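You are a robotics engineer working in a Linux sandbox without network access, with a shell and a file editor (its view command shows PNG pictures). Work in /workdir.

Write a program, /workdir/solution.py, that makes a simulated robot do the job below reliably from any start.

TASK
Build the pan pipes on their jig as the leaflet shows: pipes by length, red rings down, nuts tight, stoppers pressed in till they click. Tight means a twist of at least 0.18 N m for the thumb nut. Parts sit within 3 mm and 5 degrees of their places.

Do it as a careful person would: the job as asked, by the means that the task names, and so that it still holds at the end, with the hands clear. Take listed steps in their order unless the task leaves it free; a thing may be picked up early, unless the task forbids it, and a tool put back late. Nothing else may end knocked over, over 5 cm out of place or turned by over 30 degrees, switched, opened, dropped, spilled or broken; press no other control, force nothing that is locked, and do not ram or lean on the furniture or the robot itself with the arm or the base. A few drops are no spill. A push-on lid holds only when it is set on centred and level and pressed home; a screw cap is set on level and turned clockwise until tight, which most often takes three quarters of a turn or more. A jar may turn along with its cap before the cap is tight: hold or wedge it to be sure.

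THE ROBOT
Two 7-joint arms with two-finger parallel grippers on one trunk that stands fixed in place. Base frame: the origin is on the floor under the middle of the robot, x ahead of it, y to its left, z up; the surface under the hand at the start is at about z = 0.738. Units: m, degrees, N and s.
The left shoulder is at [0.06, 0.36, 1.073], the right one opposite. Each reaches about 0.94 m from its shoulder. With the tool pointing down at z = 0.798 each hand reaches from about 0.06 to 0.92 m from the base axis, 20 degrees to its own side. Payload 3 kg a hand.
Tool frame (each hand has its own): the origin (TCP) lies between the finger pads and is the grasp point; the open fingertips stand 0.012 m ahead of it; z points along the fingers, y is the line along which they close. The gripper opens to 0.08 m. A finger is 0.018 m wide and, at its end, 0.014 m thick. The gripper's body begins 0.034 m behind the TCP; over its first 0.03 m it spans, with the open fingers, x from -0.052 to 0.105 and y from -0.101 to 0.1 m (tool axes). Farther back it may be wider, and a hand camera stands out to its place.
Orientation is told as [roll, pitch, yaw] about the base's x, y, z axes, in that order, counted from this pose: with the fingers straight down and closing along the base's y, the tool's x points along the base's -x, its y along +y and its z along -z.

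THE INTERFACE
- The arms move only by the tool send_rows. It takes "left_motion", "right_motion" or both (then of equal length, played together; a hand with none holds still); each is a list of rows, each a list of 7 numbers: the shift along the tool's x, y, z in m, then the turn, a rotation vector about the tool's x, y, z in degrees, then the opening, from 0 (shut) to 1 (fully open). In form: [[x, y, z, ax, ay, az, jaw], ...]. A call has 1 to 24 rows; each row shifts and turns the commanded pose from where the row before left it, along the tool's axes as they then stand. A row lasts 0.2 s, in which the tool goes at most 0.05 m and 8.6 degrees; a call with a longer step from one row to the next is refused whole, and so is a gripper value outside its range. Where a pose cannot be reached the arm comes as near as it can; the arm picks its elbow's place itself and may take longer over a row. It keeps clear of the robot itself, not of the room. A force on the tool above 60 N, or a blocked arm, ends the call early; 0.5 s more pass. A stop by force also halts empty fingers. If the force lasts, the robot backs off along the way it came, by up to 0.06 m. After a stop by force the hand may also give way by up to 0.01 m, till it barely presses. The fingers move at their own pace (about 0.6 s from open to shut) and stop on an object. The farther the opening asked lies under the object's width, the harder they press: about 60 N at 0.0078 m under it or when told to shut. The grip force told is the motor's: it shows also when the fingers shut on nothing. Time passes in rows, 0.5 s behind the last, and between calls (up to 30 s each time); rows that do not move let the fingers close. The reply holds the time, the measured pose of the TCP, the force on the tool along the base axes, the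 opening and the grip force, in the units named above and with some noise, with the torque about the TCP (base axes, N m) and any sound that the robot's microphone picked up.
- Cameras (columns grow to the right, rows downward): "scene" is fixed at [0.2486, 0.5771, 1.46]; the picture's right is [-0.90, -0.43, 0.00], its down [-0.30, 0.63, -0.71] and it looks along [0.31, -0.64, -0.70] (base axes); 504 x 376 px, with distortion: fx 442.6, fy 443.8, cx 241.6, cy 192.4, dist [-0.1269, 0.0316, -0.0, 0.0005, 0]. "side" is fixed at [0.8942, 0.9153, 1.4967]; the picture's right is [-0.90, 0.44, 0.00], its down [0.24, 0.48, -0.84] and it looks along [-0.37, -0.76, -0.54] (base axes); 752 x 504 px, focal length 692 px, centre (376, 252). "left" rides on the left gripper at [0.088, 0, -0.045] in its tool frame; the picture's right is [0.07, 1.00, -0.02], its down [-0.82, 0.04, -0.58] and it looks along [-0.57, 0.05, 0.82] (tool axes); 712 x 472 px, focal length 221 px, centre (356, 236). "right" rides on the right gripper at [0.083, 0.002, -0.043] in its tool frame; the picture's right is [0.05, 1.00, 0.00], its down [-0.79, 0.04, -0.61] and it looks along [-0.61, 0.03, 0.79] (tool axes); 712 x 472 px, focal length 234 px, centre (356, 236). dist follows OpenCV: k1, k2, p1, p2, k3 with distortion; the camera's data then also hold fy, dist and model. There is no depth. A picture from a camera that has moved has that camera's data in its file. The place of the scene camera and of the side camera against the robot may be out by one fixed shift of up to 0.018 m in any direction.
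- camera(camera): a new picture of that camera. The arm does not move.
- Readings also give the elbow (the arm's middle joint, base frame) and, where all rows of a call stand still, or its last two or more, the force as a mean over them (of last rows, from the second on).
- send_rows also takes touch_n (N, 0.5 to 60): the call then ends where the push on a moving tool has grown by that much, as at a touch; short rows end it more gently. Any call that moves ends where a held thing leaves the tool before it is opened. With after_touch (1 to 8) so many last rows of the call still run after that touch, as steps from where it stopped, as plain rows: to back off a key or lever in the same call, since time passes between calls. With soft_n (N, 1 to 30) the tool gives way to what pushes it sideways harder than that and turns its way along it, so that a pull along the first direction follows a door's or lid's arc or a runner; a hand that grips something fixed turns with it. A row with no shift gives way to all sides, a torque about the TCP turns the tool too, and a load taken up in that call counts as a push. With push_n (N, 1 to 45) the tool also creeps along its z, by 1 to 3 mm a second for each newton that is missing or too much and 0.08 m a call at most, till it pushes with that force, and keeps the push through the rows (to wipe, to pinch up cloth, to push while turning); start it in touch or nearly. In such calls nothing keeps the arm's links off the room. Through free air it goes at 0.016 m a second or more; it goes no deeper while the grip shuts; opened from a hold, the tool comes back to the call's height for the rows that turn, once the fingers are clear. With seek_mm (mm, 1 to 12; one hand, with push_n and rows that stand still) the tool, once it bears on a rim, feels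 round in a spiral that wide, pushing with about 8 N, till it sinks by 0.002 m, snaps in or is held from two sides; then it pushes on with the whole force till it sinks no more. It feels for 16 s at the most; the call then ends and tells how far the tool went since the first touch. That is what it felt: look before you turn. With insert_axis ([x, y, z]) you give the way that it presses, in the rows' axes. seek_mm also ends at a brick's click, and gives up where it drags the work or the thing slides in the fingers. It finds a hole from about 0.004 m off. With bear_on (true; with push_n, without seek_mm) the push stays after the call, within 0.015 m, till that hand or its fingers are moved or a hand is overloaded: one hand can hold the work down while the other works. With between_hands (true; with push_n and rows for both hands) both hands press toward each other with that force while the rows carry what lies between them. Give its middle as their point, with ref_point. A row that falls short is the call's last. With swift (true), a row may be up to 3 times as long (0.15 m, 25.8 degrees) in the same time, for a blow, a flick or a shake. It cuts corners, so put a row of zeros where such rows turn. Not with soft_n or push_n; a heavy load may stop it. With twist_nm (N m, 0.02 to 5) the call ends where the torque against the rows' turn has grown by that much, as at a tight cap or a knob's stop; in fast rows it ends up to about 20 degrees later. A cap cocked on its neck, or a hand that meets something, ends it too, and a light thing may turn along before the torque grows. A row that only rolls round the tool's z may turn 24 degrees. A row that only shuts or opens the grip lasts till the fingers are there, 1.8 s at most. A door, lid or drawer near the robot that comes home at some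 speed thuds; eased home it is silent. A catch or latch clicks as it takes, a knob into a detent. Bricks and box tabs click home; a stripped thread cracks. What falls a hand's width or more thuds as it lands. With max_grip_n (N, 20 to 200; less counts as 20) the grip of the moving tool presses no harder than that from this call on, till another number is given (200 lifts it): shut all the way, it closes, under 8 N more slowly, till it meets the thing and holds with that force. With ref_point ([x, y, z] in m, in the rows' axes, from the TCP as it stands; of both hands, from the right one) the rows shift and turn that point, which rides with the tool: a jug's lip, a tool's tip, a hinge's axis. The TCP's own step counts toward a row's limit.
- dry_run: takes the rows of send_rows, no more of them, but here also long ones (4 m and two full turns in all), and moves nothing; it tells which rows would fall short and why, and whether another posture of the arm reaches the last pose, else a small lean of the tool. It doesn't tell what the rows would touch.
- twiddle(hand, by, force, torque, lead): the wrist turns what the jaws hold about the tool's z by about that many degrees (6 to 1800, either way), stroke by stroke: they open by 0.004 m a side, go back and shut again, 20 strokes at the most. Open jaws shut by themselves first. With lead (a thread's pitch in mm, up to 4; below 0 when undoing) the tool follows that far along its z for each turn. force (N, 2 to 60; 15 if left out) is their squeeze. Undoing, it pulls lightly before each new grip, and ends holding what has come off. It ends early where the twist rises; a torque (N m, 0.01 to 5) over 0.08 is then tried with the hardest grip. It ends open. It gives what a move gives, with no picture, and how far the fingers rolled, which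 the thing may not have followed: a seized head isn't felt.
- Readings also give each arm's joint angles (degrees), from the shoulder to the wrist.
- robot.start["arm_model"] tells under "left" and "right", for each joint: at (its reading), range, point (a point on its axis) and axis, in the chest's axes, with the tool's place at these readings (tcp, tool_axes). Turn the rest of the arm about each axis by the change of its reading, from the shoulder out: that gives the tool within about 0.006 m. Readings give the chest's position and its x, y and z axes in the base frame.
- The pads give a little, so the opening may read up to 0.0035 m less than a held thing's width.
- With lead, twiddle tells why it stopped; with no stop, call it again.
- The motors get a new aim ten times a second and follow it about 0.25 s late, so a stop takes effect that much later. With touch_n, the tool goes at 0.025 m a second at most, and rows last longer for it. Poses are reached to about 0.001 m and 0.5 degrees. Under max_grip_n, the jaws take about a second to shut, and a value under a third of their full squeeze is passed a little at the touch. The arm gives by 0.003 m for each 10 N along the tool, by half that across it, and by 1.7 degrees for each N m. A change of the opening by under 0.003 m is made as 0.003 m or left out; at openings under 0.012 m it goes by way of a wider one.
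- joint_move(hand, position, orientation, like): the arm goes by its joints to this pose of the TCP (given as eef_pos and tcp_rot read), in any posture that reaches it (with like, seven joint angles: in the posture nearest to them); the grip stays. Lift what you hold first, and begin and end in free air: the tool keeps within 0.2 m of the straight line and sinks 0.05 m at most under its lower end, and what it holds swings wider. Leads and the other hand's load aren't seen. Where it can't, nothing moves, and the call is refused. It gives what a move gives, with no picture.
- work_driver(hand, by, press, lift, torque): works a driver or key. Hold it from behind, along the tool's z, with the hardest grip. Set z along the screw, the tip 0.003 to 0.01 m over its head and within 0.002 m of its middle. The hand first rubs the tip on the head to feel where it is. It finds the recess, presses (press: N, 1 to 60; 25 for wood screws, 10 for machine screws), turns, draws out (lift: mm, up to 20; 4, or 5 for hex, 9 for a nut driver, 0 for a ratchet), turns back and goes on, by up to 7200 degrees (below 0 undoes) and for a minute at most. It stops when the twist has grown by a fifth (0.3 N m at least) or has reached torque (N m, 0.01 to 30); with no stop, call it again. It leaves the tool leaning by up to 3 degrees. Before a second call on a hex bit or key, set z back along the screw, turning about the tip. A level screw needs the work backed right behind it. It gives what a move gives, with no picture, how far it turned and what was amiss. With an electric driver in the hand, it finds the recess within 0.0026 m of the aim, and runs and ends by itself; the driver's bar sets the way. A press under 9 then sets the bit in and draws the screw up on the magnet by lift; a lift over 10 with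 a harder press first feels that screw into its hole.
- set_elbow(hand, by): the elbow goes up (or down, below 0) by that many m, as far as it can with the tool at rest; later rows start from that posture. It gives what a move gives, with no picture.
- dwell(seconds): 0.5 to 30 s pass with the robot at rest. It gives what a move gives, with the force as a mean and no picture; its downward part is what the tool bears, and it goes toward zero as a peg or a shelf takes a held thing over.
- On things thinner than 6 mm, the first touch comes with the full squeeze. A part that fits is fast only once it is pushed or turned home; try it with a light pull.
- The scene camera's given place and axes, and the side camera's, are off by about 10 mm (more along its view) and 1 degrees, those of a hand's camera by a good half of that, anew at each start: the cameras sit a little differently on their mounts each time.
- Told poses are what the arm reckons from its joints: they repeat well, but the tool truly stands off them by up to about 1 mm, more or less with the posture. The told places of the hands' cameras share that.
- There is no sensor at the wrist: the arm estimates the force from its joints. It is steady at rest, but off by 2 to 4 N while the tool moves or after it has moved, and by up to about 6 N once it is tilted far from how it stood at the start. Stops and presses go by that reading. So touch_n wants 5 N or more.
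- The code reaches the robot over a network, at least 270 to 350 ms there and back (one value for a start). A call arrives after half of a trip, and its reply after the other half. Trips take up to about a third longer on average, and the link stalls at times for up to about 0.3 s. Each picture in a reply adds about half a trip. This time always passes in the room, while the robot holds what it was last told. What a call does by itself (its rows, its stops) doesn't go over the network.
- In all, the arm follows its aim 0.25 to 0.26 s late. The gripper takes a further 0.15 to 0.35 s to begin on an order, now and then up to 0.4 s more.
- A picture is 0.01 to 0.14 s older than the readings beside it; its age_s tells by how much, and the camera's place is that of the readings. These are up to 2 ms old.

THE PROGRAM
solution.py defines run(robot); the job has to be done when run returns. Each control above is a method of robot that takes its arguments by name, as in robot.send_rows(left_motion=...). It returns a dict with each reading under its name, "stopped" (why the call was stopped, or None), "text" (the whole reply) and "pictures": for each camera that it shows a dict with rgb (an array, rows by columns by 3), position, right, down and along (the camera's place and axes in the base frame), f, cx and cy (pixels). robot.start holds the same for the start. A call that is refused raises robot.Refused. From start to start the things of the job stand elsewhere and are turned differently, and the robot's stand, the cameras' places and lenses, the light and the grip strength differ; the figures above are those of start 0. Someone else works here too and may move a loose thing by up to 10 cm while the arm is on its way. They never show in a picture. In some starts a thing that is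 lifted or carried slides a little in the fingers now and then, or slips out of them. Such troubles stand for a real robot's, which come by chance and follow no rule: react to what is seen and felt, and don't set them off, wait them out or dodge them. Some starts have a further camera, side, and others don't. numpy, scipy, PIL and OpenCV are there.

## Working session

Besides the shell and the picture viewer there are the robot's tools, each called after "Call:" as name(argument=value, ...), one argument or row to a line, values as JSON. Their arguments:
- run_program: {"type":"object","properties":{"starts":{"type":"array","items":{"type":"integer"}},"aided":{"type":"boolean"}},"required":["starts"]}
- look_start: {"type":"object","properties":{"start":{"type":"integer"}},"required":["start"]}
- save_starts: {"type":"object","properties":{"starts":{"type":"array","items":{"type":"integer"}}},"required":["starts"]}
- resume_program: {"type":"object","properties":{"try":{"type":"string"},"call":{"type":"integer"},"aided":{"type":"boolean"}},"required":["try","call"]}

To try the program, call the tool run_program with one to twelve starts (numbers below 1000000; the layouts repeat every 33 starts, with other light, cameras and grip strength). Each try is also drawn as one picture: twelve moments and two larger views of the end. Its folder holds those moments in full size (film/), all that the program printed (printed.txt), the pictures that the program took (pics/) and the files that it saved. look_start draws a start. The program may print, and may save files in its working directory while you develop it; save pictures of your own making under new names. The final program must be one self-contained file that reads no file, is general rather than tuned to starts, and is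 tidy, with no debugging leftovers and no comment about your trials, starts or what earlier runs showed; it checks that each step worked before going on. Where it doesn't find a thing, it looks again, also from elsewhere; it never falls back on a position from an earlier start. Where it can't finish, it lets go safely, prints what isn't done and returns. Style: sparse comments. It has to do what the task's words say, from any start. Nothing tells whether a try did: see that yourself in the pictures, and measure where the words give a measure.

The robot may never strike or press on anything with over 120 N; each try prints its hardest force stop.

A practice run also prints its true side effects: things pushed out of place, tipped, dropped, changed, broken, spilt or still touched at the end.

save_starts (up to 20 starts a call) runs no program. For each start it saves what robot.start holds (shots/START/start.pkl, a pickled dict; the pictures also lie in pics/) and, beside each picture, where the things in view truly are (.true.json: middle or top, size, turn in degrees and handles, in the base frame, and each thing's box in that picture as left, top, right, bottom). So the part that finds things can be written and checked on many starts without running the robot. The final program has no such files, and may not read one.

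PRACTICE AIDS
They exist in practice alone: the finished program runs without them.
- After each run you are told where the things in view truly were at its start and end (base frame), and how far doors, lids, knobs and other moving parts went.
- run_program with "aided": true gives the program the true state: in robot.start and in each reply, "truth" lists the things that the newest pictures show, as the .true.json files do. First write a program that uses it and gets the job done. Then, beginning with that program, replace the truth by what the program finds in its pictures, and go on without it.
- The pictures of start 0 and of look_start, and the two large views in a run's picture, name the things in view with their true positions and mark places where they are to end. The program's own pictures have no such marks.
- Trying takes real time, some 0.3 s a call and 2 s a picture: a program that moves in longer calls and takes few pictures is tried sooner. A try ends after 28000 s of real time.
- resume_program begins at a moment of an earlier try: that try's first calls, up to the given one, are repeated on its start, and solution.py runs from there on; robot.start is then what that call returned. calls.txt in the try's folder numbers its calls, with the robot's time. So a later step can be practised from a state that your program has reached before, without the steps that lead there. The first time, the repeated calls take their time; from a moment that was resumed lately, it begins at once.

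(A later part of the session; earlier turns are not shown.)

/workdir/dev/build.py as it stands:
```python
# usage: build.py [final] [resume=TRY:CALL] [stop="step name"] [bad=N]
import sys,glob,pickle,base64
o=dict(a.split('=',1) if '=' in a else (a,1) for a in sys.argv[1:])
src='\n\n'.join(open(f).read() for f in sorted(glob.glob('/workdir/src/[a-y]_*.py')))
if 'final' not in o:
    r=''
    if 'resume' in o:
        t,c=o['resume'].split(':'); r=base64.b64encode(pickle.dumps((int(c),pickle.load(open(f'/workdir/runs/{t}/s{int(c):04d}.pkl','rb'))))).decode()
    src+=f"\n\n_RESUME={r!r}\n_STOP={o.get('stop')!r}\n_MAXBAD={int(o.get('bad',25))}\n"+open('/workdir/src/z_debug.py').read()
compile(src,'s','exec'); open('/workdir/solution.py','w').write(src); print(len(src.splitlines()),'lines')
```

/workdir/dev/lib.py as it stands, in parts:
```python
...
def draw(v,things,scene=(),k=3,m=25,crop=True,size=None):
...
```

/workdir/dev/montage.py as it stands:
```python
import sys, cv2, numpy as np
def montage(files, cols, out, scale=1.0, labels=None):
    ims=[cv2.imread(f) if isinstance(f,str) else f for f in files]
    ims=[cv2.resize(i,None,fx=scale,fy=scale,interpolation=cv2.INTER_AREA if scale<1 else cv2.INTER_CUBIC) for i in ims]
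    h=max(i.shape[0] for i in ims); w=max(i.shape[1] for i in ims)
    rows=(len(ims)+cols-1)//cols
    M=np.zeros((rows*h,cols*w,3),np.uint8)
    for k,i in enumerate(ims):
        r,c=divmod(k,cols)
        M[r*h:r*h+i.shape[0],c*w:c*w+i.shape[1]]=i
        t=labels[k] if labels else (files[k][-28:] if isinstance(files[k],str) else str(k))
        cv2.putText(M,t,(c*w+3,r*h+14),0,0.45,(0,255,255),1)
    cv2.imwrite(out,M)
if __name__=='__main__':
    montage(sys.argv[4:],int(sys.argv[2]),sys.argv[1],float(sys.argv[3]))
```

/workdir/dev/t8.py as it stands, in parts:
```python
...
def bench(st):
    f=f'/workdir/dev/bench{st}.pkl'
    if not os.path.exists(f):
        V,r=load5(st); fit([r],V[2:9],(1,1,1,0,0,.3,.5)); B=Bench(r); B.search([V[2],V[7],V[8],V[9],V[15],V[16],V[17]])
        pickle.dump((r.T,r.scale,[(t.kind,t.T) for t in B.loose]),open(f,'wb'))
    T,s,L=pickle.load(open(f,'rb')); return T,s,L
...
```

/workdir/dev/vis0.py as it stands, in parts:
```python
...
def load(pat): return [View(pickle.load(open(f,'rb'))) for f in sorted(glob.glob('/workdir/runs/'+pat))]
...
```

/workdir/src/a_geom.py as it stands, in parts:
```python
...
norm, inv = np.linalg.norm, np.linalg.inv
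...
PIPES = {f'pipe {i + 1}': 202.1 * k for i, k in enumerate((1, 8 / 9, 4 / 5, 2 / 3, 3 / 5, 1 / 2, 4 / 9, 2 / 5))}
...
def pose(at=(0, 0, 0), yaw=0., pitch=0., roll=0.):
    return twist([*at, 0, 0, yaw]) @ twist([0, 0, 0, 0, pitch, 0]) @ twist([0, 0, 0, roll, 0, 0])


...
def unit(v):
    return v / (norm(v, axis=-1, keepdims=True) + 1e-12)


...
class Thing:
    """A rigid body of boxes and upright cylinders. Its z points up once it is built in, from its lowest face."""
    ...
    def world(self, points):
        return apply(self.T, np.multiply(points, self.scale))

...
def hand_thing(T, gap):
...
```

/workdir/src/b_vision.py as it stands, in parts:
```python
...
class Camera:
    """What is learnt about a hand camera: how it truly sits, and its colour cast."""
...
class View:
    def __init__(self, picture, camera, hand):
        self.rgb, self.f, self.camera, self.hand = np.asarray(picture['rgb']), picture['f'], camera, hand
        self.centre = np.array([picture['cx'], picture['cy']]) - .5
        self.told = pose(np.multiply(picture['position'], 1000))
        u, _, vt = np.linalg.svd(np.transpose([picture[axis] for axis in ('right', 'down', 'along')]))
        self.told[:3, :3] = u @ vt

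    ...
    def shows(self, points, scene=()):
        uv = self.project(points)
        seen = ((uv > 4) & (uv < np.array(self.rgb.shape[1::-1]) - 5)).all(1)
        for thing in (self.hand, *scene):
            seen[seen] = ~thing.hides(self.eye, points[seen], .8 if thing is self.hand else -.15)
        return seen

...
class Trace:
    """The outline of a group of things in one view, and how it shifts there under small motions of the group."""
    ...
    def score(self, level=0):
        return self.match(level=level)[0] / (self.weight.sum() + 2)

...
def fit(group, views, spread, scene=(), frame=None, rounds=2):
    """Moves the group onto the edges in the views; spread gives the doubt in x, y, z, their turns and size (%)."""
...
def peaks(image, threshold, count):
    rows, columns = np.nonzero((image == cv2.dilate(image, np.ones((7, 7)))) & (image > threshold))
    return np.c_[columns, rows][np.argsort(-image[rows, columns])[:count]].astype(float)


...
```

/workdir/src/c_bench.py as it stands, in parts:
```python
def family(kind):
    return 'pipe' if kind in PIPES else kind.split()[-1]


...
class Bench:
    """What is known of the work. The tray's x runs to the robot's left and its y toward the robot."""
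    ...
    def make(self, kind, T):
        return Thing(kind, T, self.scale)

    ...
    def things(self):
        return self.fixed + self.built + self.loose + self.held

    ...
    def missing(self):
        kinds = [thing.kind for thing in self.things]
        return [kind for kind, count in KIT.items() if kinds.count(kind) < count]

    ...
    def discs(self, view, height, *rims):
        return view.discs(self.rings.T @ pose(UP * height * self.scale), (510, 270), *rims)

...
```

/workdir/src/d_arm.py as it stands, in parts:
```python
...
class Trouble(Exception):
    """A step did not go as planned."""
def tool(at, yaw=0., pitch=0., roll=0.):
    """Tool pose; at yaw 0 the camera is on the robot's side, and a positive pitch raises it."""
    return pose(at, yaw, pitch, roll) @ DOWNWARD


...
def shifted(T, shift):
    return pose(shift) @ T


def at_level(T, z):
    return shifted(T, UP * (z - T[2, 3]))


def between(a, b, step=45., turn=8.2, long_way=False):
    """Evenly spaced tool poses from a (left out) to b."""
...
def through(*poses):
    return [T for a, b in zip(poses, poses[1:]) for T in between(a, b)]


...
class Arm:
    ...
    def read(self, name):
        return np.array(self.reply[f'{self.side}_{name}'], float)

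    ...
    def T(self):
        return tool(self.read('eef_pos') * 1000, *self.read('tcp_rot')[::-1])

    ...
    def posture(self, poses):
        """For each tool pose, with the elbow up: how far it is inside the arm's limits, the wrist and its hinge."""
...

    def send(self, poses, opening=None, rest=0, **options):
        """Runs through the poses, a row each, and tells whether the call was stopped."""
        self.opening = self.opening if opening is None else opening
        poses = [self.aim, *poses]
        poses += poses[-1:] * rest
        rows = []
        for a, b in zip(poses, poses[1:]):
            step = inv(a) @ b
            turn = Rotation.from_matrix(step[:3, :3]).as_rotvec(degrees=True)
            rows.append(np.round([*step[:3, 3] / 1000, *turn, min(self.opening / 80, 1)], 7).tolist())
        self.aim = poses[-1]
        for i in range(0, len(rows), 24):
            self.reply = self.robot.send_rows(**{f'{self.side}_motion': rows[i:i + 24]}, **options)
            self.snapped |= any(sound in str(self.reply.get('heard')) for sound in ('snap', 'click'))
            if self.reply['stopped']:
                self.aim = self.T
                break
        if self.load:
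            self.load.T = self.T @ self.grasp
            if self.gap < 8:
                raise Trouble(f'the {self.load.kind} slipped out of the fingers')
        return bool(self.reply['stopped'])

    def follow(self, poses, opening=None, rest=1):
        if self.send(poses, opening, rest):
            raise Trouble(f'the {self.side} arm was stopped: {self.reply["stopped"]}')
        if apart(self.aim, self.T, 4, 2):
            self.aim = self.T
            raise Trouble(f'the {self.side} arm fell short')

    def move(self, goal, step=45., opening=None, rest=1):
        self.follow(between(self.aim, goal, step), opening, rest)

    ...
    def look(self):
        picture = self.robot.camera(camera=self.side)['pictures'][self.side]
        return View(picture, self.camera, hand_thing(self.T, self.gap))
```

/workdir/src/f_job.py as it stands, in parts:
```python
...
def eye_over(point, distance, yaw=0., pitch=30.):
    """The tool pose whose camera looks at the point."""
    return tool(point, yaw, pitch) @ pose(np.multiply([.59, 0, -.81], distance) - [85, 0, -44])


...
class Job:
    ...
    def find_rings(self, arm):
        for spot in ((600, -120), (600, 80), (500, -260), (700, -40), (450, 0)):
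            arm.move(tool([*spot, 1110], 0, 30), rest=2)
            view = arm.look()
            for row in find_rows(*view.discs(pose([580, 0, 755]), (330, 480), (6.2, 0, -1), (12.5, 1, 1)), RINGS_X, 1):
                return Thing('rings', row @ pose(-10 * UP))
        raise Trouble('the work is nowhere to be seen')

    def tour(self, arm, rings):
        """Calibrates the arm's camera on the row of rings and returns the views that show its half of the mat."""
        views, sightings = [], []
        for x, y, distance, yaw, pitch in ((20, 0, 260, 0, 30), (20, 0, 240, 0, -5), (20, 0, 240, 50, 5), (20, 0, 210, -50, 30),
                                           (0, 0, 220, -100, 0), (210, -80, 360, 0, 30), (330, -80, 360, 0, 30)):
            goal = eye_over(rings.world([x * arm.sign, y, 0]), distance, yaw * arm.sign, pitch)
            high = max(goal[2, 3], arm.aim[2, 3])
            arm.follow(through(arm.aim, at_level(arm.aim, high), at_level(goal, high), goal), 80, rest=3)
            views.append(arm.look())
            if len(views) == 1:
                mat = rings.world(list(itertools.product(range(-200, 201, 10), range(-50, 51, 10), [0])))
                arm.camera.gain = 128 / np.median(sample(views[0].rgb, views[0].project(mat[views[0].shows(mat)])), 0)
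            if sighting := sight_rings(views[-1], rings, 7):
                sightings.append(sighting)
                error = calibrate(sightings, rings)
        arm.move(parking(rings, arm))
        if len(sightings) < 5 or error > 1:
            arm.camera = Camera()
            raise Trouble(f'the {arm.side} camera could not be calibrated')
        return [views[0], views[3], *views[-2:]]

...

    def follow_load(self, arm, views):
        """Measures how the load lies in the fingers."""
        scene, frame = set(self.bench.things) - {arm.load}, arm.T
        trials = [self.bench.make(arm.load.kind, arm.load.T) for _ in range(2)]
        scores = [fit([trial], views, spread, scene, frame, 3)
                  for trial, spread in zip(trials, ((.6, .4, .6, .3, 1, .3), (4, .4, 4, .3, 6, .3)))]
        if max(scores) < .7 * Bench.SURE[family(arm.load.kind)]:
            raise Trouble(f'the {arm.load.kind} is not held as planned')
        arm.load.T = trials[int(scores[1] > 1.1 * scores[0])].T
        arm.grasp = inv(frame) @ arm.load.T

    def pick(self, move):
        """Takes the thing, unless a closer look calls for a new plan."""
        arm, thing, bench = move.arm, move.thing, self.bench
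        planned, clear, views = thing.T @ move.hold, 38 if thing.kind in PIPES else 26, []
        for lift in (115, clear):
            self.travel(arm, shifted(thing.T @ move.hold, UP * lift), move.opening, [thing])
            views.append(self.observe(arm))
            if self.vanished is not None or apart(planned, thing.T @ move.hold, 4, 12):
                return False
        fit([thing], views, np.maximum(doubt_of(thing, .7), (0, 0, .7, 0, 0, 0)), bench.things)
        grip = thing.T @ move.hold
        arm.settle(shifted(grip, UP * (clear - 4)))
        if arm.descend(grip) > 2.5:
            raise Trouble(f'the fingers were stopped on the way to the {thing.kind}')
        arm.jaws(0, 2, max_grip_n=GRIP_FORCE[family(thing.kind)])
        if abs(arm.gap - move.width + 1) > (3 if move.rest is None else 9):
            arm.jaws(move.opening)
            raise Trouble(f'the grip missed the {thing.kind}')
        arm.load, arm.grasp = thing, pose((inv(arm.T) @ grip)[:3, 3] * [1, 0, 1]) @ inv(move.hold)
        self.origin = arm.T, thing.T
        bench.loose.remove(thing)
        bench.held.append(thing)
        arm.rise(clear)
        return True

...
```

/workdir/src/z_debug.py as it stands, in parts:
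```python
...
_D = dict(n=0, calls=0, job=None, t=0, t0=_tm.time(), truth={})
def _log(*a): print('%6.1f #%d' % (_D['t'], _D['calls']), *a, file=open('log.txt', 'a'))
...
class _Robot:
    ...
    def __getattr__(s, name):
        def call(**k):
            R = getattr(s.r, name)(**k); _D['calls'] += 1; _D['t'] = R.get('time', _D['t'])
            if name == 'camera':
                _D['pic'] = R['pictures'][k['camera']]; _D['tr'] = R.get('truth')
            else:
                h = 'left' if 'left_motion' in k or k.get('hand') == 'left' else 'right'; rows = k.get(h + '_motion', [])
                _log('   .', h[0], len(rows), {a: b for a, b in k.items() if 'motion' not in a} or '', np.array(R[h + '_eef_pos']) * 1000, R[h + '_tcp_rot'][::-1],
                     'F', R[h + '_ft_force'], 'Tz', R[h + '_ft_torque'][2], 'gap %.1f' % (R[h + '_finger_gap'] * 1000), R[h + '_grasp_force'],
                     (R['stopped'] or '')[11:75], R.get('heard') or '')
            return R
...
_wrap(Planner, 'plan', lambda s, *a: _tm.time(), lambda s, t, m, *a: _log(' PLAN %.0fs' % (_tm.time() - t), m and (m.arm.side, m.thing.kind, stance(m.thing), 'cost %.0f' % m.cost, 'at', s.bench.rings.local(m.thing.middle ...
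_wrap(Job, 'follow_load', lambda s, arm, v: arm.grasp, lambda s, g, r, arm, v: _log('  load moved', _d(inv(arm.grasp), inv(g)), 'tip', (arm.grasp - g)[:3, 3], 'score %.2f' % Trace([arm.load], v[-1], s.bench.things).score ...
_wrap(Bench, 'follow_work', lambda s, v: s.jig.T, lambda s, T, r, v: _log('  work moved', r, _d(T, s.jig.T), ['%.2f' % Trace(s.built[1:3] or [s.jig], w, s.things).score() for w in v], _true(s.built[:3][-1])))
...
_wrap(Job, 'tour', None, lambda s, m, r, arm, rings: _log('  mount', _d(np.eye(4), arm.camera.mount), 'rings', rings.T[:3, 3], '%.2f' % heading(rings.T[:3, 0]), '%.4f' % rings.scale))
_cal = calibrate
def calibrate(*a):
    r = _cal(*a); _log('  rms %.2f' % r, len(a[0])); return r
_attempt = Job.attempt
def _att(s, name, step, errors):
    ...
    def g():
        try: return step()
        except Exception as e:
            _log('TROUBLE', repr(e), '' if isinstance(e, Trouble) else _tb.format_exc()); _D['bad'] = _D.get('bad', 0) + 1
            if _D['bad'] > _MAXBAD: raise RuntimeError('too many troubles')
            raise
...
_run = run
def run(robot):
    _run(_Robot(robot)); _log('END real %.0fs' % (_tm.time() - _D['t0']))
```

```bash
cd /workdir/runs; grep -v "    \. " 009_start0/log.txt | cut -c1-330 | head -90; echo; grep -B2 TROUBLE 009_start1/log.txt | head -4 | cut -c1-200; for s in 8 14; do grep "mount\|moved\|picked\|seated\|SEATED\|descend" 009_start$s/log.txt | cut -c1-200 | head -26; done
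```

```text
   0.0 #0 STEP find the work real 0s
   6.8 #5   look v000 right find_rings
  10.7 #7   look v001 right tour
  10.7 #7   rms 0.00 1
  14.2 #9   look v002 right tour
  14.2 #9   rms 0.02 2
  18.2 #11   look v003 right tour
  18.2 #11   rms 0.07 3
  23.3 #13   look v004 right tour
  23.3 #13   rms 0.09 4
  27.4 #15   look v005 right tour
  27.4 #15   rms 0.10 5
  33.2 #17   look v006 right tour
  33.2 #17   rms 0.12 6
  36.4 #19   look v007 right tour
  36.4 #19   rms 0.12 7
  39.1 #20   mount [ 0.76 -5.98  7.42  0.23 -0.19 -0.22] rings [503.87 -11.77 747.99] 82.93 0.9745
  43.7 #22   look v008 left tour
  43.7 #22   rms 0.00 1
  47.3 #24   look v009 left tour
  47.3 #24   rms 0.07 2
  51.3 #26   look v010 left tour
  51.3 #26   rms 0.09 3
  56.4 #28   look v011 left tour
  56.4 #28   rms 0.09 4
  60.6 #30   look v012 left tour
  60.6 #30   rms 0.12 5
  66.4 #32   look v013 left tour
  66.4 #32   rms 0.13 6
  69.6 #34   look v014 left tour
  69.6 #34   rms 0.14 7
  72.7 #35   mount [ -4.41  -0.06 -11.88  -0.01   0.37  -0.56] rings [504.23 -12.22 748.06] 82.89 0.9772
  72.7 #35   work moved True [ 0.    0.12 -0.19  0.    0.    0.06] ['0.61', '0.65'] 
  72.7 #35   search [('pipe 2', 1, [259.0, -80.0, 90.0]), ('pipe 3', 1, [-244.0, -134.0, 81.0]), ('pipe 4', 1, [-345.0, -68.0, 67.0]), ('pipe 6', 1, [-240.0, -79.0, 51.0]), ('pipe 5', 1, [-300.0, -168.0, 61.0]), ('pipe 8', 1, [294.0, -49.0, 40.0]), ('pipe 7', 1, [331.0, -146.0, 45.0]), ('plain band', 1, [-129.0, 84.0, 12.0]), ('
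  72.7 #35 STEP fit the post band real 69s
  85.8 #37   look v015 left look_at
  85.8 #37   search [] missing ['pipe 1']
  89.2 #39   look v016 left look_at
  89.2 #39   search [] missing ['pipe 1']
  93.2 #41   look v017 left look_at
  93.2 #41   search [] missing ['pipe 1']
  97.1 #43   look v018 left look_at
  97.1 #43   search [] missing ['pipe 1']
 106.6 #46   look v019 right look_at
 106.6 #46   search [] missing ['pipe 1']
 115.7 #49   look v020 left look_at
 115.7 #49   search [('pipe 1', 1, [257.0, -159.0, 101.0])] missing []
 115.7 #49  PLAN 0s ('left', 'post band', 1, 'cost 12', 'at', [168.0, 75.0, 34.0], '[448.9 137.0 768.3 | -97.2 0.2 -0.0]', 'open 39.9', 'build', '[600.1 -47.0 792.9 | -97.0 0.0 0.0]')
 121.0 #51   look v021 left observe
 124.1 #53   look v022 left observe
 131.3 #57   descend left 0.0 off [ 0.06 -0.12]
 134.9 #59   picked True [ 0.11 -0.23  0.65 -0.    0.05 -0.03] gap 27.6 of 27.9
 138.8 #61   look v023 left sight
 138.8 #61   load moved [ 0.16 -0.12 -0.03 -0.02 -0.23  0.3 ] tip [0.1  0.   0.06] score 0.68 err [-0.11 -0.3  -0.4 ]
 138.8 #61   work moved True [ 0.58 -0.57  0.7   0.    0.   -0.1 ] ['0.71'] 
 142.7 #63   look v024 left sight
 142.7 #63   load moved [0.18 0.12 0.05 0.15 0.11 0.04] tip [0.2 0.1 0. ] score 0.68 err [0.24 0.47 0.26]
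 142.7 #63   work moved True [ 0.   -0.27  0.22  0.    0.    0.15] ['0.26', '0.65'] 
 148.9 #66   descend left -0.2 off [ 0.08 -0.18]
 152.4 #69   look v025 left build_in
 152.4 #69   seated post band err [-0.13  0.26  0.24]
 152.4 #69 STEP fit the plain band real 138s
 152.4 #69  PLAN 0s ('left', 'plain band', 1, 'cost 7', 'at', [-129.0, 84.0, 12.0], '[407.7 -126.8 764.9 | -94.2 -0.6 -0.0]', 'open 39.9', 'build', '[603.9 -23.7 823.5 | -97.0 0.0 0.0]')
 156.9 #71   look v026 left observe
 160.2 #73   look v027 left observe
 167.7 #77   descend left -0.8 off [-1.02  0.11]
 171.6 #79   picked True [-0.36 -0.66  0.53  0.   -0.33 -0.17] gap 27.3 of 27.9
 176.3 #81   look v028 left sight
 176.3 #81   load moved [ 1.09 -0.03 -0.22  0.03  0.73 -0.15] tip [ 1.22 -0.04 -0.22] score 0.64 
 176.3 #81   work moved True [-0.58  0.4  -0.37  0.    0.   -0.15] ['0.59'] err [-0.6  -0.26 -0.12]
 180.2 #83   look v029 left sight
 180.2 #83   load moved [-0.21  0.11 -0.35  0.13 -0.01  0.02] tip [-0.22  0.09 -0.35] score 0.64 
 180.2 #83   work moved False [ 0.  0.  0.  0.  0. -0.] ['0.14', '0.00'] err [-0.6  -0.26 -0.12]
 180.2 #83 TROUBLE Trouble('the jig is not where it was') 
 196.0 #88   descend left 0.2 off [0.2 0.7]
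 199.3 #90  PLAN 0s ('left', 'plain band', 1, 'cost 6', 'at', [-130.0, 83.0, 13.0], '[408.3 -127.2 765.4 | -94.4 -0.2 -0.0]', 'open 39.9', 'build', '[603.4 -24.3 823.2 | -97.1 0.0 0.0]')
 201.8 #92   look v030 left observe
 205.0 #94   look v031 left observe
 212.5 #98   descend left 0.4 off [-0.49 -0.14]
 216.3 #100   picked True [ 1.    1.11  0.37  0.   -0.16 -0.22] gap 27.3 of 27.9
 221.0 #102   look v032 left sight
 221.0 #102   load moved [ 0.7  -0.04 -1.    0.   -0.03 -0.17] tip [ 0.69 -0.05 -1.  ] score 0.63 
 221.0 #102   work moved True [-0.22 -0.23 -0.42  0.    0.    0.  ] ['0.62'] err [-0.4  -0.5  -0.54]
 224.9 #104   look v033 left sight
 224.9 #104   load moved [-0.22  0.26 -0.19  0.11  0.02  0.05] tip [-0.22  0.24 -0.19] score 0.63 
 224.9 #104   work moved False [ 0. -0.  0.  0.  0. -0.] ['0.26', '0.00'] err [-0.4  -0.5  -0.54]
 224.9 #104 TROUBLE Trouble('the jig is not where it was') 
 239.7 #109   descend left -0.9 off [-0.2  0.4]
 243.4 #111  PLAN 0s ('left', 'plain band', 1, 'cost 10', 'at', [-129.0, 84.0, 13.0], '[407.3 -126.2 763.3 | -94.6 -0.1 -0.0]', 'open 39.9', 'build', '[603.6 -24.5 820.3 | -97.1 0.0 0.0]')
 246.1 #113   look v034 left observe

   6.6 #5   look v000 right find_rings
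   9.4 #6    . r 12  [ 636.6  -39.8 1108.5] [-0.1, 30.1, -0.1] F [1.5, 0.6, -0.2] Tz 0.1 gap 80.0 0.0  
   9.4 #6 TROUBLE Trouble('the right arm fell short') 
--
  39.7 #20   mount [-0.05  1.45 -7.35 -0.47 -0.51  0.21] rings [505.03 -73.5  738.84] 84.79 1.0382
  73.6 #35   mount [-3.05 -0.69  5.96 -0.27 -0.45  0.29] rings [504.84 -73.44 738.89] 84.72 1.0379
  73.6 #35   work moved False [0. 0. 0. 0. 0. 0.] ['0.25', '0.14'] 
  73.6 #35   work moved True [-0.02  0.27  0.55  0.    0.    0.01] ['0.63', '0.63'] 
 102.8 #44   descend left -0.3 off [-0.34  0.14]
 106.6 #46   picked True [-0.43 -0.26  0.1  -0.   -0.08 -0.  ] gap 29.5 of 29.7
 111.3 #48   load moved [ 0.04  0.15 -0.15  0.08  0.25 -0.38] tip [ 0.08  0.13 -0.15] score 0.67 err [ 0.4   0.33 -0.3 ]
 111.3 #48   work moved True [-0.38  0.05  0.25  0.    0.   -0.02] ['0.65'] 
 115.2 #50   load moved [ 0.14 -0.01  0.17  0.23  0.03  0.06] tip [ 0.15 -0.05  0.17] score 0.69 err [ 0.02 -0.8  -0.47]
 115.2 #50   work moved False [ 0. -0.  0.  0.  0. -0.] ['0.19', '0.57'] 
 129.0 #54   descend left -0.1 off [0.4 0.8]
 147.7 #65   descend left -0.8 off [-0.3 -0. ]
 151.3 #67   picked True [ 1.16 -0.05 -0.41 -0.   -0.07 -0.24] gap 29.5 of 29.7
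 156.0 #69   load moved [ 0.52  0.39 -0.62 -0.02  0.26  0.11] tip [ 0.56  0.39 -0.62] score 0.68 err [-0.76 -0.09 -0.35]
 156.0 #69   work moved True [ 0.15 -0.46 -0.    0.    0.   -0.26] ['0.64'] 
 160.0 #71   load moved [ 0.31 -0.11  0.45  0.03 -0.05 -0.02] tip [ 0.3  -0.11  0.45] score 0.69 err [ 0.16 -0.89  0.19]
 160.0 #71   work moved False [-0.  0.  0.  0.  0.  0.] ['0.20', '0.41'] 
 173.5 #75   descend left 0.1 off [-0.6 -0.1]
 192.5 #86   descend left 0.4 off [-0.04  0.6 ]
 196.4 #88   picked True [-0.64  1.41  0.21  0.    0.04  0.2 ] gap 29.4 of 29.7
 201.1 #90   load moved [ 0.64  0.51 -0.01  0.05 -0.27  0.18] tip [ 0.57  0.5  -0.01] score 0.66 err [-0.6  -0.68 -0.45]
 201.1 #90   work moved True [-0.26  0.18  0.05  0.    0.   -0.03] ['0.64'] 
 204.9 #92   load moved [ 0.64 -0.45 -0.42  0.05  0.12 -0.06] tip [ 0.67 -0.47 -0.42] score 0.68 err [-0.33 -0.89 -0.13]
 204.9 #92   work moved False [ 0.  0.  0.  0.  0. -0.] ['0.21', '0.47'] 
 204.9 #92   work moved False [0. 0. 0. 0. 0. 0.] ['0.21', '0.60'] 
 218.5 #96   descend left 0.1 off [ 0.9 -0.1]
  38.0 #20   mount [ 6.41 -1.55 -5.83 -0.27  0.    0.08] rings [591.02 -26.11 751.78] 85.16 0.9752
  71.8 #35   mount [ 2.13  1.42 11.25  0.23 -0.4   0.01] rings [592.01 -25.36 752.2 ] 85.22 0.9747
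  71.8 #35   work moved True [-0.39  0.13  0.51  0.    0.    0.03] ['0.64', '0.64'] 
  97.4 #44   descend left -0.1 off [0.34 0.06]
 100.6 #46   picked True [-1.12  0.28  0.68 -0.    0.54  0.03] gap 27.6 of 28.0
 105.0 #48   load moved [ 0.23  0.19 -0.2   0.17  0.51 -0.04] tip [ 0.36  0.15 -0.2 ] score 0.69 err [ 0.24 -0.2  -0.44]
 105.0 #48   work moved True [ 0.17 -0.3  -0.33  0.    0.   -0.04] ['0.68'] 
 108.8 #50   load moved [ 0.07  0.23  0.01  0.07 -0.01  0.01] tip [0.06 0.21 0.01] score 0.72 err [-0.55  0.05 -0.85]
 108.8 #50   work moved True [-0.13  0.44  0.63  0.    0.    0.07] ['0.32', '0.55'] 
 117.8 #55   descend left 3.6 off [-0.24  0.49]
 124.1 #59   descend left -0.0 off [-0.06  0.18]
 127.5 #62   seated post band err [-0.1   0.46 -0.41]
 142.4 #70   descend left 0.4 off [ 0.5  -0.49]
 145.8 #72   picked True [ 0.9  -0.22  0.14  0.    0.15  0.01] gap 27.2 of 28.0
 150.0 #74   load moved [ 0.24  0.14 -0.93  0.23  0.12  0.14] tip [ 0.27  0.1  -0.92] score 0.67 err [ 0.19  0.34 -0.88]
 150.0 #74   work moved True [ 0.15 -0.67 -0.74  0.    0.   -0.04] ['0.61'] err [ 0.58  0.56 -1.15]
 153.8 #76   load moved [ 0.38 -0.25  0.54  0.04  0.2  -0.21] tip [ 0.42 -0.26  0.54] score 0.68 err [ 0.37  0.05 -0.43]
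 153.8 #76   work moved False [ 0.  0.  0.  0.  0. -0.] ['0.19', '0.00'] err [ 0.58  0.56 -1.15]
 167.4 #80   descend left -0.1 off [0.5 0. ]
 185.0 #91   descend left -0.6 off [-0.08  0.48]
 188.4 #93   picked True [ 0.   -0.98  0.2  -0.    0.03  0.08] gap 27.4 of 28.0
 192.6 #95   load moved [ 0.19 -0.12  0.14  0.31  0.41 -0.31] tip [ 0.26 -0.18  0.13] score 0.68 err [-0.29 -0.29 -0.84]
 192.6 #95   work moved True [ 0.   -0.25 -0.33  0.    0.    0.05] ['0.63'] err [ 0.83  0.54 -1.49]
 196.4 #97   load moved [ 0.09  0.14 -0.05  0.04  0.12 -0.08] tip [ 0.11  0.13 -0.05] score 0.68 err [-0.14 -0.34 -0.49]
 196.4 #97   work moved False [-0.  0.  0.  0.  0. -0.] ['0.19', '0.00'] err [ 0.83  0.54 -1.49]
 210.7 #102   descend left 3.2 off [-0.1  1.4]
```

```bash
cd /workdir/dev && export OMP_NUM_THREADS=1 && cat >> lib.py <<'E'
def mkbench(S):
    b=Bench(Thing('rings',*S['rings'])); b.built,b.loose,b.held=([b.make(*x) for x in S[k]] for k in('built','loose','held')); b.jig=b.built[0]; return b
def lv(run,n,S=None):
    P=pickle.load(open(f'/workdir/runs/{run}/v{n:03d}.pkl','rb')); P['pic']['rgb']=cv2.imdecode(P['pic']['rgb'],1)
    S=S or P['state'] or pickle.load(open(sorted(glob.glob(f'/workdir/runs/{run}/s*.pkl'))[1],'rb'))[1]
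    c=Camera(); c.mount,c.gain=S['cams'][P['side']]; v=View(P['pic'],c,hand_thing(P['T'],P['gap'])); v.side=P['side']; v.truth=P['truth']; v.tool=P['T']; v.gap=P['gap']
    return v,mkbench(S)
def full(v,things=(),scene=(),k=1): return draw(v,list(things),scene,k=k,crop=False)
E
cat > t10.py <<'E'
from lib import *
ims=[]
for n in (13,14,15,16,17,20):
    v,B=lv('009_start0',n); p=B.make('pipe 1',B.rings.T@pose(np.array([257,-159,0])*B.scale))
    sc,tw=B.discs(v,PIPES['pipe 1'],(6.1*B.scale,0,-1)); top=p.world([0,0,p.height])
    pk=peaks(sc,.2,400); W=np.c_[pk,np.ones(len(pk))]@tw.T; i=norm(W-top,axis=1).argmin(); print(n,i,W[i]-top,sc[int(pk[i,1]),int(pk[i,0])],Trace([p],v,B.things).score(),Trace([p],v,B.things).share,unit(v.eye-top))
    ims.append(full(v,[p],B.things))
montage(ims,3,'/tmp/m.png',.8)
E
python3 t10.py
```

```text
13 0 [ 1.02 -0.12  0.  ] 0.9591388 0.5678789284392591 0.9999999999863193 [-0.55 -0.18  0.81]
14 60 [ 5.11 -3.66  0.  ] 0.53115547 0.4588689364650156 0.4877870201867258 [-0.49  0.35  0.8 ]
15 0 [-0.47  0.06  0.  ] 0.92767555 0.5560315493171665 0.9999999999864649 [-0.82 -0.28  0.5 ]
16 364 [  2.52 -36.59   0.  ] 0.27513775 0.5786159466876095 0.4575090699058127 [-0.69 -0.62  0.39]
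17 359 [-78.05  -3.88   0.  ] 0.26527274 0.0 0.0 [-0.64 -0.68  0.35]
20 0 [ 1.02 -0.12  0.  ] 0.9391565 0.5583965010007412 0.8548158398080478 [-0.81  0.26  0.53]
```

View /tmp/m.png

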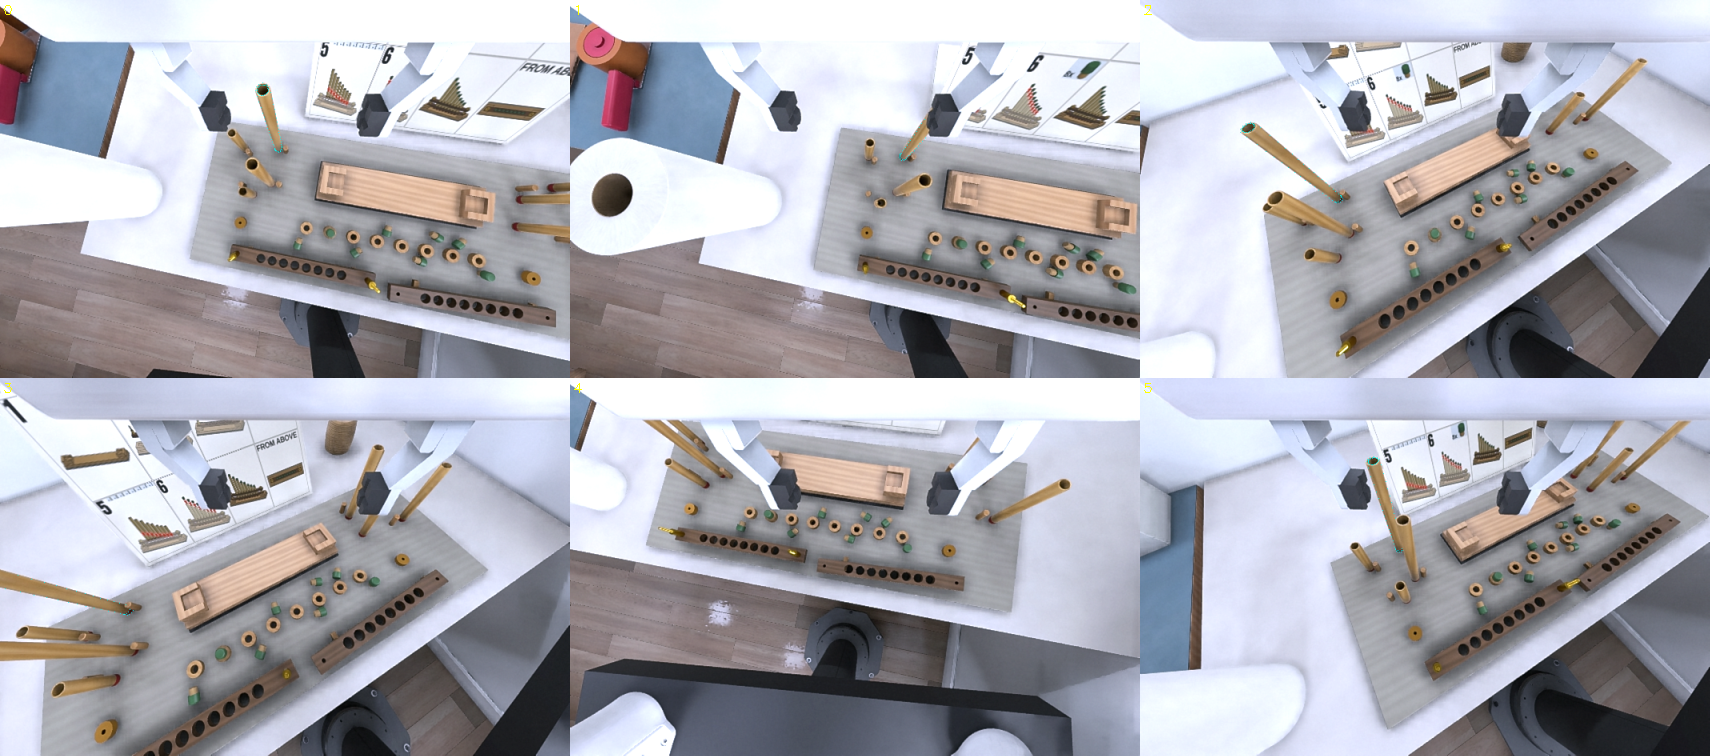

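```bash
cd /workdir/src && cat > ../dev/ed.py <<'E'
import glob
def sub(old,new,count=1):
    hits=[f for f in glob.glob('/workdir/src/*.py') if old in open(f).read()]
    assert len(hits)==1 or (count==0 and hits),(len(hits),old)
    for f in hits:
        s=open(f).read(); assert count==0 or s.count(old)==count,(s.count(old),old); open(f,'w').write(s.replace(old,new))
def cut(a,b,new):
    hits=[f for f in glob.glob('/workdir/src/[a-y]*.py') if a in open(f).read()]; assert len(hits)==1,(len(hits),a)
    s=open(hits[0]).read(); i=s.index(a); j=s.index(b,i+1) if b else len(s); open(hits[0],'w').write(s[:i]+new+s[j:])
E
cd ../dev && python3 - <<'E'
from ed import *
sub("self.rgb, self.f, self.camera, self.hand = np.asarray(picture['rgb']), picture['f'], camera, hand","self.rgb, self.f, self.camera, self.carried = np.asarray(picture['rgb']), picture['f'], camera, [hand]")
sub("for thing in (self.hand, *scene):","for thing in (*self.carried, *scene):")
sub(".8 if thing is self.hand else -.15",".8 if thing in self.carried else -.15")
sub("return self.fixed + self.built + self.loose + self.held","return self.fixed + self.built + self.loose")
sub("kinds = [thing.kind for thing in self.things]","kinds = [thing.kind for thing in self.things + self.held]")
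cut("    def follow_load(self","    def pick(self",'''    def follow_load(self, arm):
        """Takes a view and measures in it how the load lies in the fingers."""
        view, frame = arm.look(), arm.T
        trials = [self.bench.make(arm.load.kind, arm.load.T) for _ in range(2)]
        scores = [fit([trial], [view], spread, self.bench.things, frame, 3)
                  for trial, spread in zip(trials, ((.6, .4, .6, .3, 1, .3), (4, .4, 4, .3, 6, .3)))]
        if max(scores) < .7 * Bench.SURE[family(arm.load.kind)]:
            raise Trouble(f'the {arm.load.kind} is not held as planned')
        seen = trials[int(scores[1] > 1.1 * scores[0])]
        arm.load.T, arm.grasp = seen.T, inv(frame) @ seen.T
        view.carried.append(seen)
        return view

''')
sub('''            views.append(arm.look())
            self.follow_load(arm, views[-1:])
''','''            views.append(self.follow_load(arm))
''')
sub("lambda s, arm, v: arm.grasp, lambda s, g, r, arm, v:","lambda s, arm: arm.grasp, lambda s, g, r, arm:")
sub("'score %.2f' % Trace([arm.load], v[-1], s.bench.things).score(), ","'score', np.array(_D['fits'][-2:]), ")
sub("_cal = calibrate","_fit = fit\ndef fit(*a, **k):\n    r = _fit(*a, **k); _D['fits'] = _D.get('fits', [])[-3:] + [r]; return r\n_cal = calibrate")
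sub("R.get('heard') or '')","R.get('heard') or '', [l[:260] for l in R['text'].split('\\n') if 'short' in l or 'reach' in l] or '')")
sub('''    def send(self, poses''','''    def within_reach(self, T):
        """The pose, drawn toward the shoulder as far as the arm's length needs."""
        while norm(self.posture(T)[1] - self.shoulder) > 695:
            T = shifted(T, unit((self.shoulder - T[:3, 3]) * [1, 1, 0]) * 4)
        return T

    def send(self, poses''')
cut("        for x, y, distance, yaw, pitch in ((20","            views.append(arm.look())",'''        for x, y, distance, yaw, pitch in TOUR:
            goal = eye_over(rings.world([x * arm.sign, y, 0]), distance, yaw * arm.sign, pitch)
            high = rings.T[2, 3] + (190 if views and x < 100 else 280)
            arm.follow(through(*map(arm.within_reach, (arm.aim, at_level(arm.aim, high), at_level(goal, high), goal))), 80, 3)
''')
sub("PECKS = ","""# Where a camera looks at first: x toward its own side, y, distance, yaw and pitch.
TOUR = ((20, 0, 260, 0, 30), (20, 0, 240, 0, -5), (20, 0, 240, 50, 5), (20, 0, 210, -50, 30), (0, 0, 220, -100, 0),
        (190, -110, 360, 0, 30), (310, -110, 360, 0, 30), (260, -20, 360, 0, 30))
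PECKS = """)
sub("*views[-2:]]","*views[-3:]]")
sub("for spot in ((600, -120), (600, 80), (500, -260), (700, -40), (450, 0)):\n            arm.move(tool([*spot, 1110], 0, 30), rest=2)","for spot in ((600, -120), (560, 60), (500, -260), (680, -200), (450, 0)):\n            arm.move(arm.within_reach(tool([*spot, 1110], 0, 30)), rest=2)")
sub("    return [T for a, b in zip(poses, poses[1:]) for T in between(a, b)]","    return [T for a, b in zip(poses, poses[1:]) for T in between(a, b)]")
sub("through(*map(arm.within_reach, (arm.aim, at_level(arm.aim, high), at_level(goal, high), goal)))","through(arm.aim, *map(arm.within_reach, (at_level(arm.aim, high), at_level(goal, high), goal)))")
sub("""            if _D['bad'] > _MAXBAD: raise RuntimeError('too many troubles')""","""            if _D['bad'] > _MAXBAD or not isinstance(e, errors): raise _Quit from None""")
sub("""    _run(_Robot(robot)); _log(""","""    try: _run(_Robot(robot))
    except _Quit: print('QUIT')
    _log(""")
sub("_attempt = Job.attempt","class _Quit(BaseException): pass\n_attempt = Job.attempt")
E
python3 build.py stop="fit the pipe 3" bad=3
```

```text
1460 lines
```

Call:
run_program(
  starts=[0,1,8,14],
  aided=true,
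)

```text
start 0: the program ran to its end; ended at 353 s after 161 calls; force stops 0; side effects: none; picture: runs/010_start0/film.png
truly, at the start (base frame, m): post band middle [0.452, 0.16, 0.783], turned 83.0 degrees; plain band middle [0.407, -0.149, 0.761], turned 86.0 degrees; cane pipe middle [0.69, 0.218, 0.846], turned -179.0 degrees; cane pipe middle [0.613, 0.229, 0.835], turned 91.0 degrees; cane pipe middle [0.605, -0.264, 0.827], turned -84.0 degrees; cane pipe middle [0.528, -0.355, 0.814], turned -63.0 degrees; cane pipe middle [0.631, -0.323, 0.807], turned 33.0 degrees; cane pipe middle [0.552, -0.254, 0.797], turned -51.0 degrees; cane pipe middle [0.685, 0.29, 0.792], turned 55.0 degrees; cane pipe middle [0.587, 0.266, 0.787], turned 37.0 degrees; thumb nut middle [0.527, 0.287, 0.754], turned 36.0 degrees; thumb nut middle [0.46, -0.266, 0.754], turned 145.0 degrees; pipe stopper middle [0.494, 0.166, 0.756], turned 89.0 degrees; pipe stopper middle [0.519, 0.104, 0.759], turned 110.0 degrees; pipe stopper middle [0.484, 0.051, 0.756], turned -161.0 degrees; pipe stopper middle [0.529, -0.008, 0.756], turned 90.0 degrees
truly, at the end (base frame, m): post band middle [0.604, -0.025, 0.807], turned 83.0 degrees; plain band middle [0.602, -0.046, 0.821], turned 83.0 degrees; cane pipe middle [0.69, 0.218, 0.846], turned -179.0 degrees; cane pipe middle [0.613, 0.229, 0.835], turned 91.0 degrees; cane pipe middle [0.605, -0.264, 0.827], turned -84.0 degrees; cane pipe middle [0.528, -0.355, 0.814], turned -63.0 degrees; cane pipe middle [0.631, -0.323, 0.807], turned 33.0 degrees; cane pipe middle [0.552, -0.254, 0.797], turned -51.0 degrees; cane pipe middle [0.685, 0.29, 0.792], turned 55.0 degrees; cane pipe middle [0.587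, 0.266, 0.787], turned 37.0 degrees; thumb nut middle [0.527, 0.287, 0.754], turned 36.0 degrees; thumb nut middle [0.46, -0.266, 0.754], turned 145.0 degrees; pipe stopper middle [0.494, 0.166, 0.756], turned 89.0 degrees; pipe stopper middle [0.519, 0.104, 0.759], turned 110.0 degrees; pipe stopper middle [0.484, 0.051, 0.756], turned -161.0 degrees; pipe stopper middle [0.529, -0.008, 0.756], turned 90.0 degrees
fit the plain band: the jig is not where it was
fit the plain band: the jig is not where it was
fit the plain band: the right arm fell short
QUIT

start 1: the program ran to its end; ended at 358 s after 153 calls; force stops 0; side effects: pp upper is still touched; picture: runs/010_start1/film.png
truly, at the start (base frame, m): post band middle [0.526, 0.188, 0.774], turned 92.0 degrees; plain band middle [0.546, -0.163, 0.748], turned 102.0 degrees; cane pipe middle [0.737, -0.283, 0.839], turned 17.0 degrees; cane pipe middle [0.788, -0.311, 0.828], turned 167.0 degrees; cane pipe middle [0.659, 0.259, 0.819], turned -15.0 degrees; cane pipe middle [0.723, 0.358, 0.805], turned -83.0 degrees; cane pipe middle [0.753, 0.283, 0.799], turned 12.0 degrees; cane pipe middle [0.725, -0.222, 0.789], turned 35.0 degrees; cane pipe middle [0.787, -0.228, 0.783], turned -146.0 degrees; cane pipe middle [0.662, 0.31, 0.778], turned -6.0 degrees; thumb nut middle [0.587, 0.245, 0.744], turned -174.0 degrees; thumb nut middle [0.615, -0.264, 0.744], turned -110.0 degrees; pipe stopper middle [0.588, 0.193, 0.746], turned 0.0 degrees; pipe stopper middle [0.583, 0.155, 0.746], turned -88.0 degrees; pipe stopper middle [0.647, 0.056, 0.746], turned -20.0 degrees; pipe stopper middle [0.593, 0.001, 0.746], turned 78.0 degrees
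truly, at the end (base frame, m): post band middle [0.729, 0.02, 0.799], turned 95.0 degrees; plain band middle [0.669, 0.086, 0.9], turned 95.0 degrees; cane pipe middle [0.737, -0.283, 0.839], turned 17.0 degrees; cane pipe middle [0.788, -0.311, 0.828], turned 167.0 degrees; cane pipe middle [0.659, 0.259, 0.819], turned -15.0 degrees; cane pipe middle [0.723, 0.358, 0.805], turned -83.0 degrees; cane pipe middle [0.753, 0.283, 0.799], turned 12.0 degrees; cane pipe middle [0.725, -0.222, 0.789], turned 35.0 degrees; cane pipe middle [0.787, -0.228, 0.783], turned -146.0 degrees; cane pipe middle [0.662, 0.31, 0.778], turned -6.0 degrees; thumb nut middle [0.587, 0.245, 0.744], turned -174.0 degrees; thumb nut middle [0.615, -0.264, 0.744], turned -110.0 degrees; pipe stopper middle [0.641, 0.218, 0.747], turned 133.0 degrees; pipe stopper middle [0.583, 0.155, 0.746], turned -88.0 degrees; pipe stopper middle [0.647, 0.056, 0.746], turned -20.0 degrees; pipe stopper middle [0.593, 0.001, 0.746], turned 78.0 degrees
fit the plain band: the jig is not where it was
fit the plain band: the jig is not where it was
fit the plain band: the jig is not where it was
QUIT

start 8: the program ran to its end; ended at 756 s after 432 calls; force stops 0; side effects: the hand isn't clear of pp upper; picture: runs/010_start8/film.png
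truly, at the start (base frame, m): post band middle [0.439, 0.058, 0.776], turned -95.0 degrees; plain band middle [0.407, -0.29, 0.753], turned -95.0 degrees; cane pipe middle [0.662, 0.1, 0.843], turned 56.0 degrees; cane pipe middle [0.647, -0.453, 0.832], turned -96.0 degrees; cane pipe middle [0.652, 0.197, 0.822], turned 95.0 degrees; cane pipe middle [0.564, -0.439, 0.808], turned -28.0 degrees; cane pipe middle [0.612, -0.395, 0.801], turned 65.0 degrees; cane pipe middle [0.604, 0.118, 0.791], turned -144.0 degrees; cane pipe middle [0.586, 0.209, 0.785], turned -115.0 degrees; cane pipe middle [0.541, -0.38, 0.781], turned 47.0 degrees; thumb nut middle [0.553, 0.065, 0.745], turned -62.0 degrees; thumb nut middle [0.522, -0.409, 0.745], turned -29.0 degrees; pipe stopper middle [0.516, 0.051, 0.751], turned 23.0 degrees; pipe stopper middle [0.537, -0.013, 0.747], turned 157.0 degrees; pipe stopper middle [0.497, -0.029, 0.747], turned 104.0 degrees; pipe stopper middle [0.507, -0.077, 0.75], turned -14.0 degrees
truly, at the end (base frame, m): post band middle [0.603, -0.132, 0.801], turned -95.0 degrees; plain band middle [0.603, -0.131, 0.812], turned -95.0 degrees; cane pipe middle [0.662, 0.1, 0.843], turned 56.0 degrees; cane pipe middle [0.647, -0.453, 0.832], turned -96.0 degrees; cane pipe middle [0.652, 0.197, 0.822], turned 95.0 degrees; cane pipe middle [0.564, -0.439, 0.808], turned -28.0 degrees; cane pipe middle [0.612, -0.395, 0.801], turned 65.0 degrees; cane pipe middle [0.604, 0.118, 0.791], turned -144.0 degrees; cane pipe middle [0.586, 0.209, 0.785], turned -115.0 degrees; cane pipe middle [0.541, -0.38, 0.781], turned 47.0 degrees; thumb nut middle [0.592, -0.267, 0.825], turned 77.0 degrees; thumb nut middle [0.522, -0.409, 0.745],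 turned -29.0 degrees; pipe stopper middle [0.516, 0.051, 0.751], turned 23.0 degrees; pipe stopper middle [0.537, -0.013, 0.747], turned 157.0 degrees; pipe stopper middle [0.497, -0.029, 0.747], turned 104.0 degrees; pipe stopper middle [0.507, -0.077, 0.75], turned -14.0 degrees
tighten the right nut: the nut does not get tight
tighten the right nut: the nut does not get tight
tighten the right nut: the nut does not get tight
QUIT

start 14: the program ran to its end; ended at 653 s after 375 calls; force stops 0; side effects: the hand isn't clear of pp upper; picture: runs/010_start14/film.png
truly, at the start (base frame, m): post band middle [0.532, 0.143, 0.787], turned -95.0 degrees; plain band middle [0.504, -0.183, 0.765], turned -95.0 degrees; cane pipe middle [0.663, 0.259, 0.85], turned 53.0 degrees; cane pipe middle [0.77, 0.21, 0.839], turned -82.0 degrees; cane pipe middle [0.733, 0.278, 0.831], turned -30.0 degrees; cane pipe middle [0.683, -0.358, 0.818], turned -18.0 degrees; cane pipe middle [0.653, -0.282, 0.811], turned -143.0 degrees; cane pipe middle [0.725, -0.294, 0.801], turned -74.0 degrees; cane pipe middle [0.671, 0.211, 0.796], turned 145.0 degrees; cane pipe middle [0.615, -0.356, 0.791], turned 56.0 degrees; thumb nut middle [0.622, 0.242, 0.758], turned -4.0 degrees; thumb nut middle [0.605, -0.315, 0.758], turned -22.0 degrees; pipe stopper middle [0.584, 0.154, 0.76], turned 122.0 degrees; pipe stopper middle [0.586, 0.103, 0.763], turned -66.0 degrees; pipe stopper middle [0.597, 0.044, 0.763], turned -107.0 degrees; pipe stopper middle [0.575, 0.014, 0.76], turned -118.0 degrees
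truly, at the end (base frame, m): post band middle [0.69, -0.032, 0.811], turned -94.0 degrees; plain band middle [0.69, -0.032, 0.821], turned -94.0 degrees; cane pipe middle [0.663, 0.259, 0.85], turned 53.0 degrees; cane pipe middle [0.77, 0.21, 0.839], turned -82.0 degrees; cane pipe middle [0.733, 0.278, 0.831], turned -30.0 degrees; cane pipe middle [0.683, -0.358, 0.818], turned -18.0 degrees; cane pipe middle [0.653, -0.282, 0.811], turned -143.0 degrees; cane pipe middle [0.725, -0.294, 0.801], turned -74.0 degrees; cane pipe middle [0.671, 0.211, 0.796], turned 145.0 degrees; cane pipe middle [0.547, -0.022, 0.791], turned 95.0 degrees; thumb nut middle [0.622, 0.242, 0.758], turned -4.0 degrees; thumb nut middle [0.681, -0.159, 0.833], turned 88.0 degrees; pipe stopper middle [0.584, 0.154, 0.76], turned 122.0 degrees; pipe stopper middle [0.586, 0.103, 0.763], turned -66.0 degrees; pipe stopper middle [0.597, 0.044, 0.763], turned -107.0 degrees; pipe stopper middle [0.575, 0.014, 0.76], turned -118.0 degrees
fit the post band: the post band slipped out of the fingers
tighten the right nut: the nut does not get tight
tighten the right nut: the nut does not get tight
QUIT
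```

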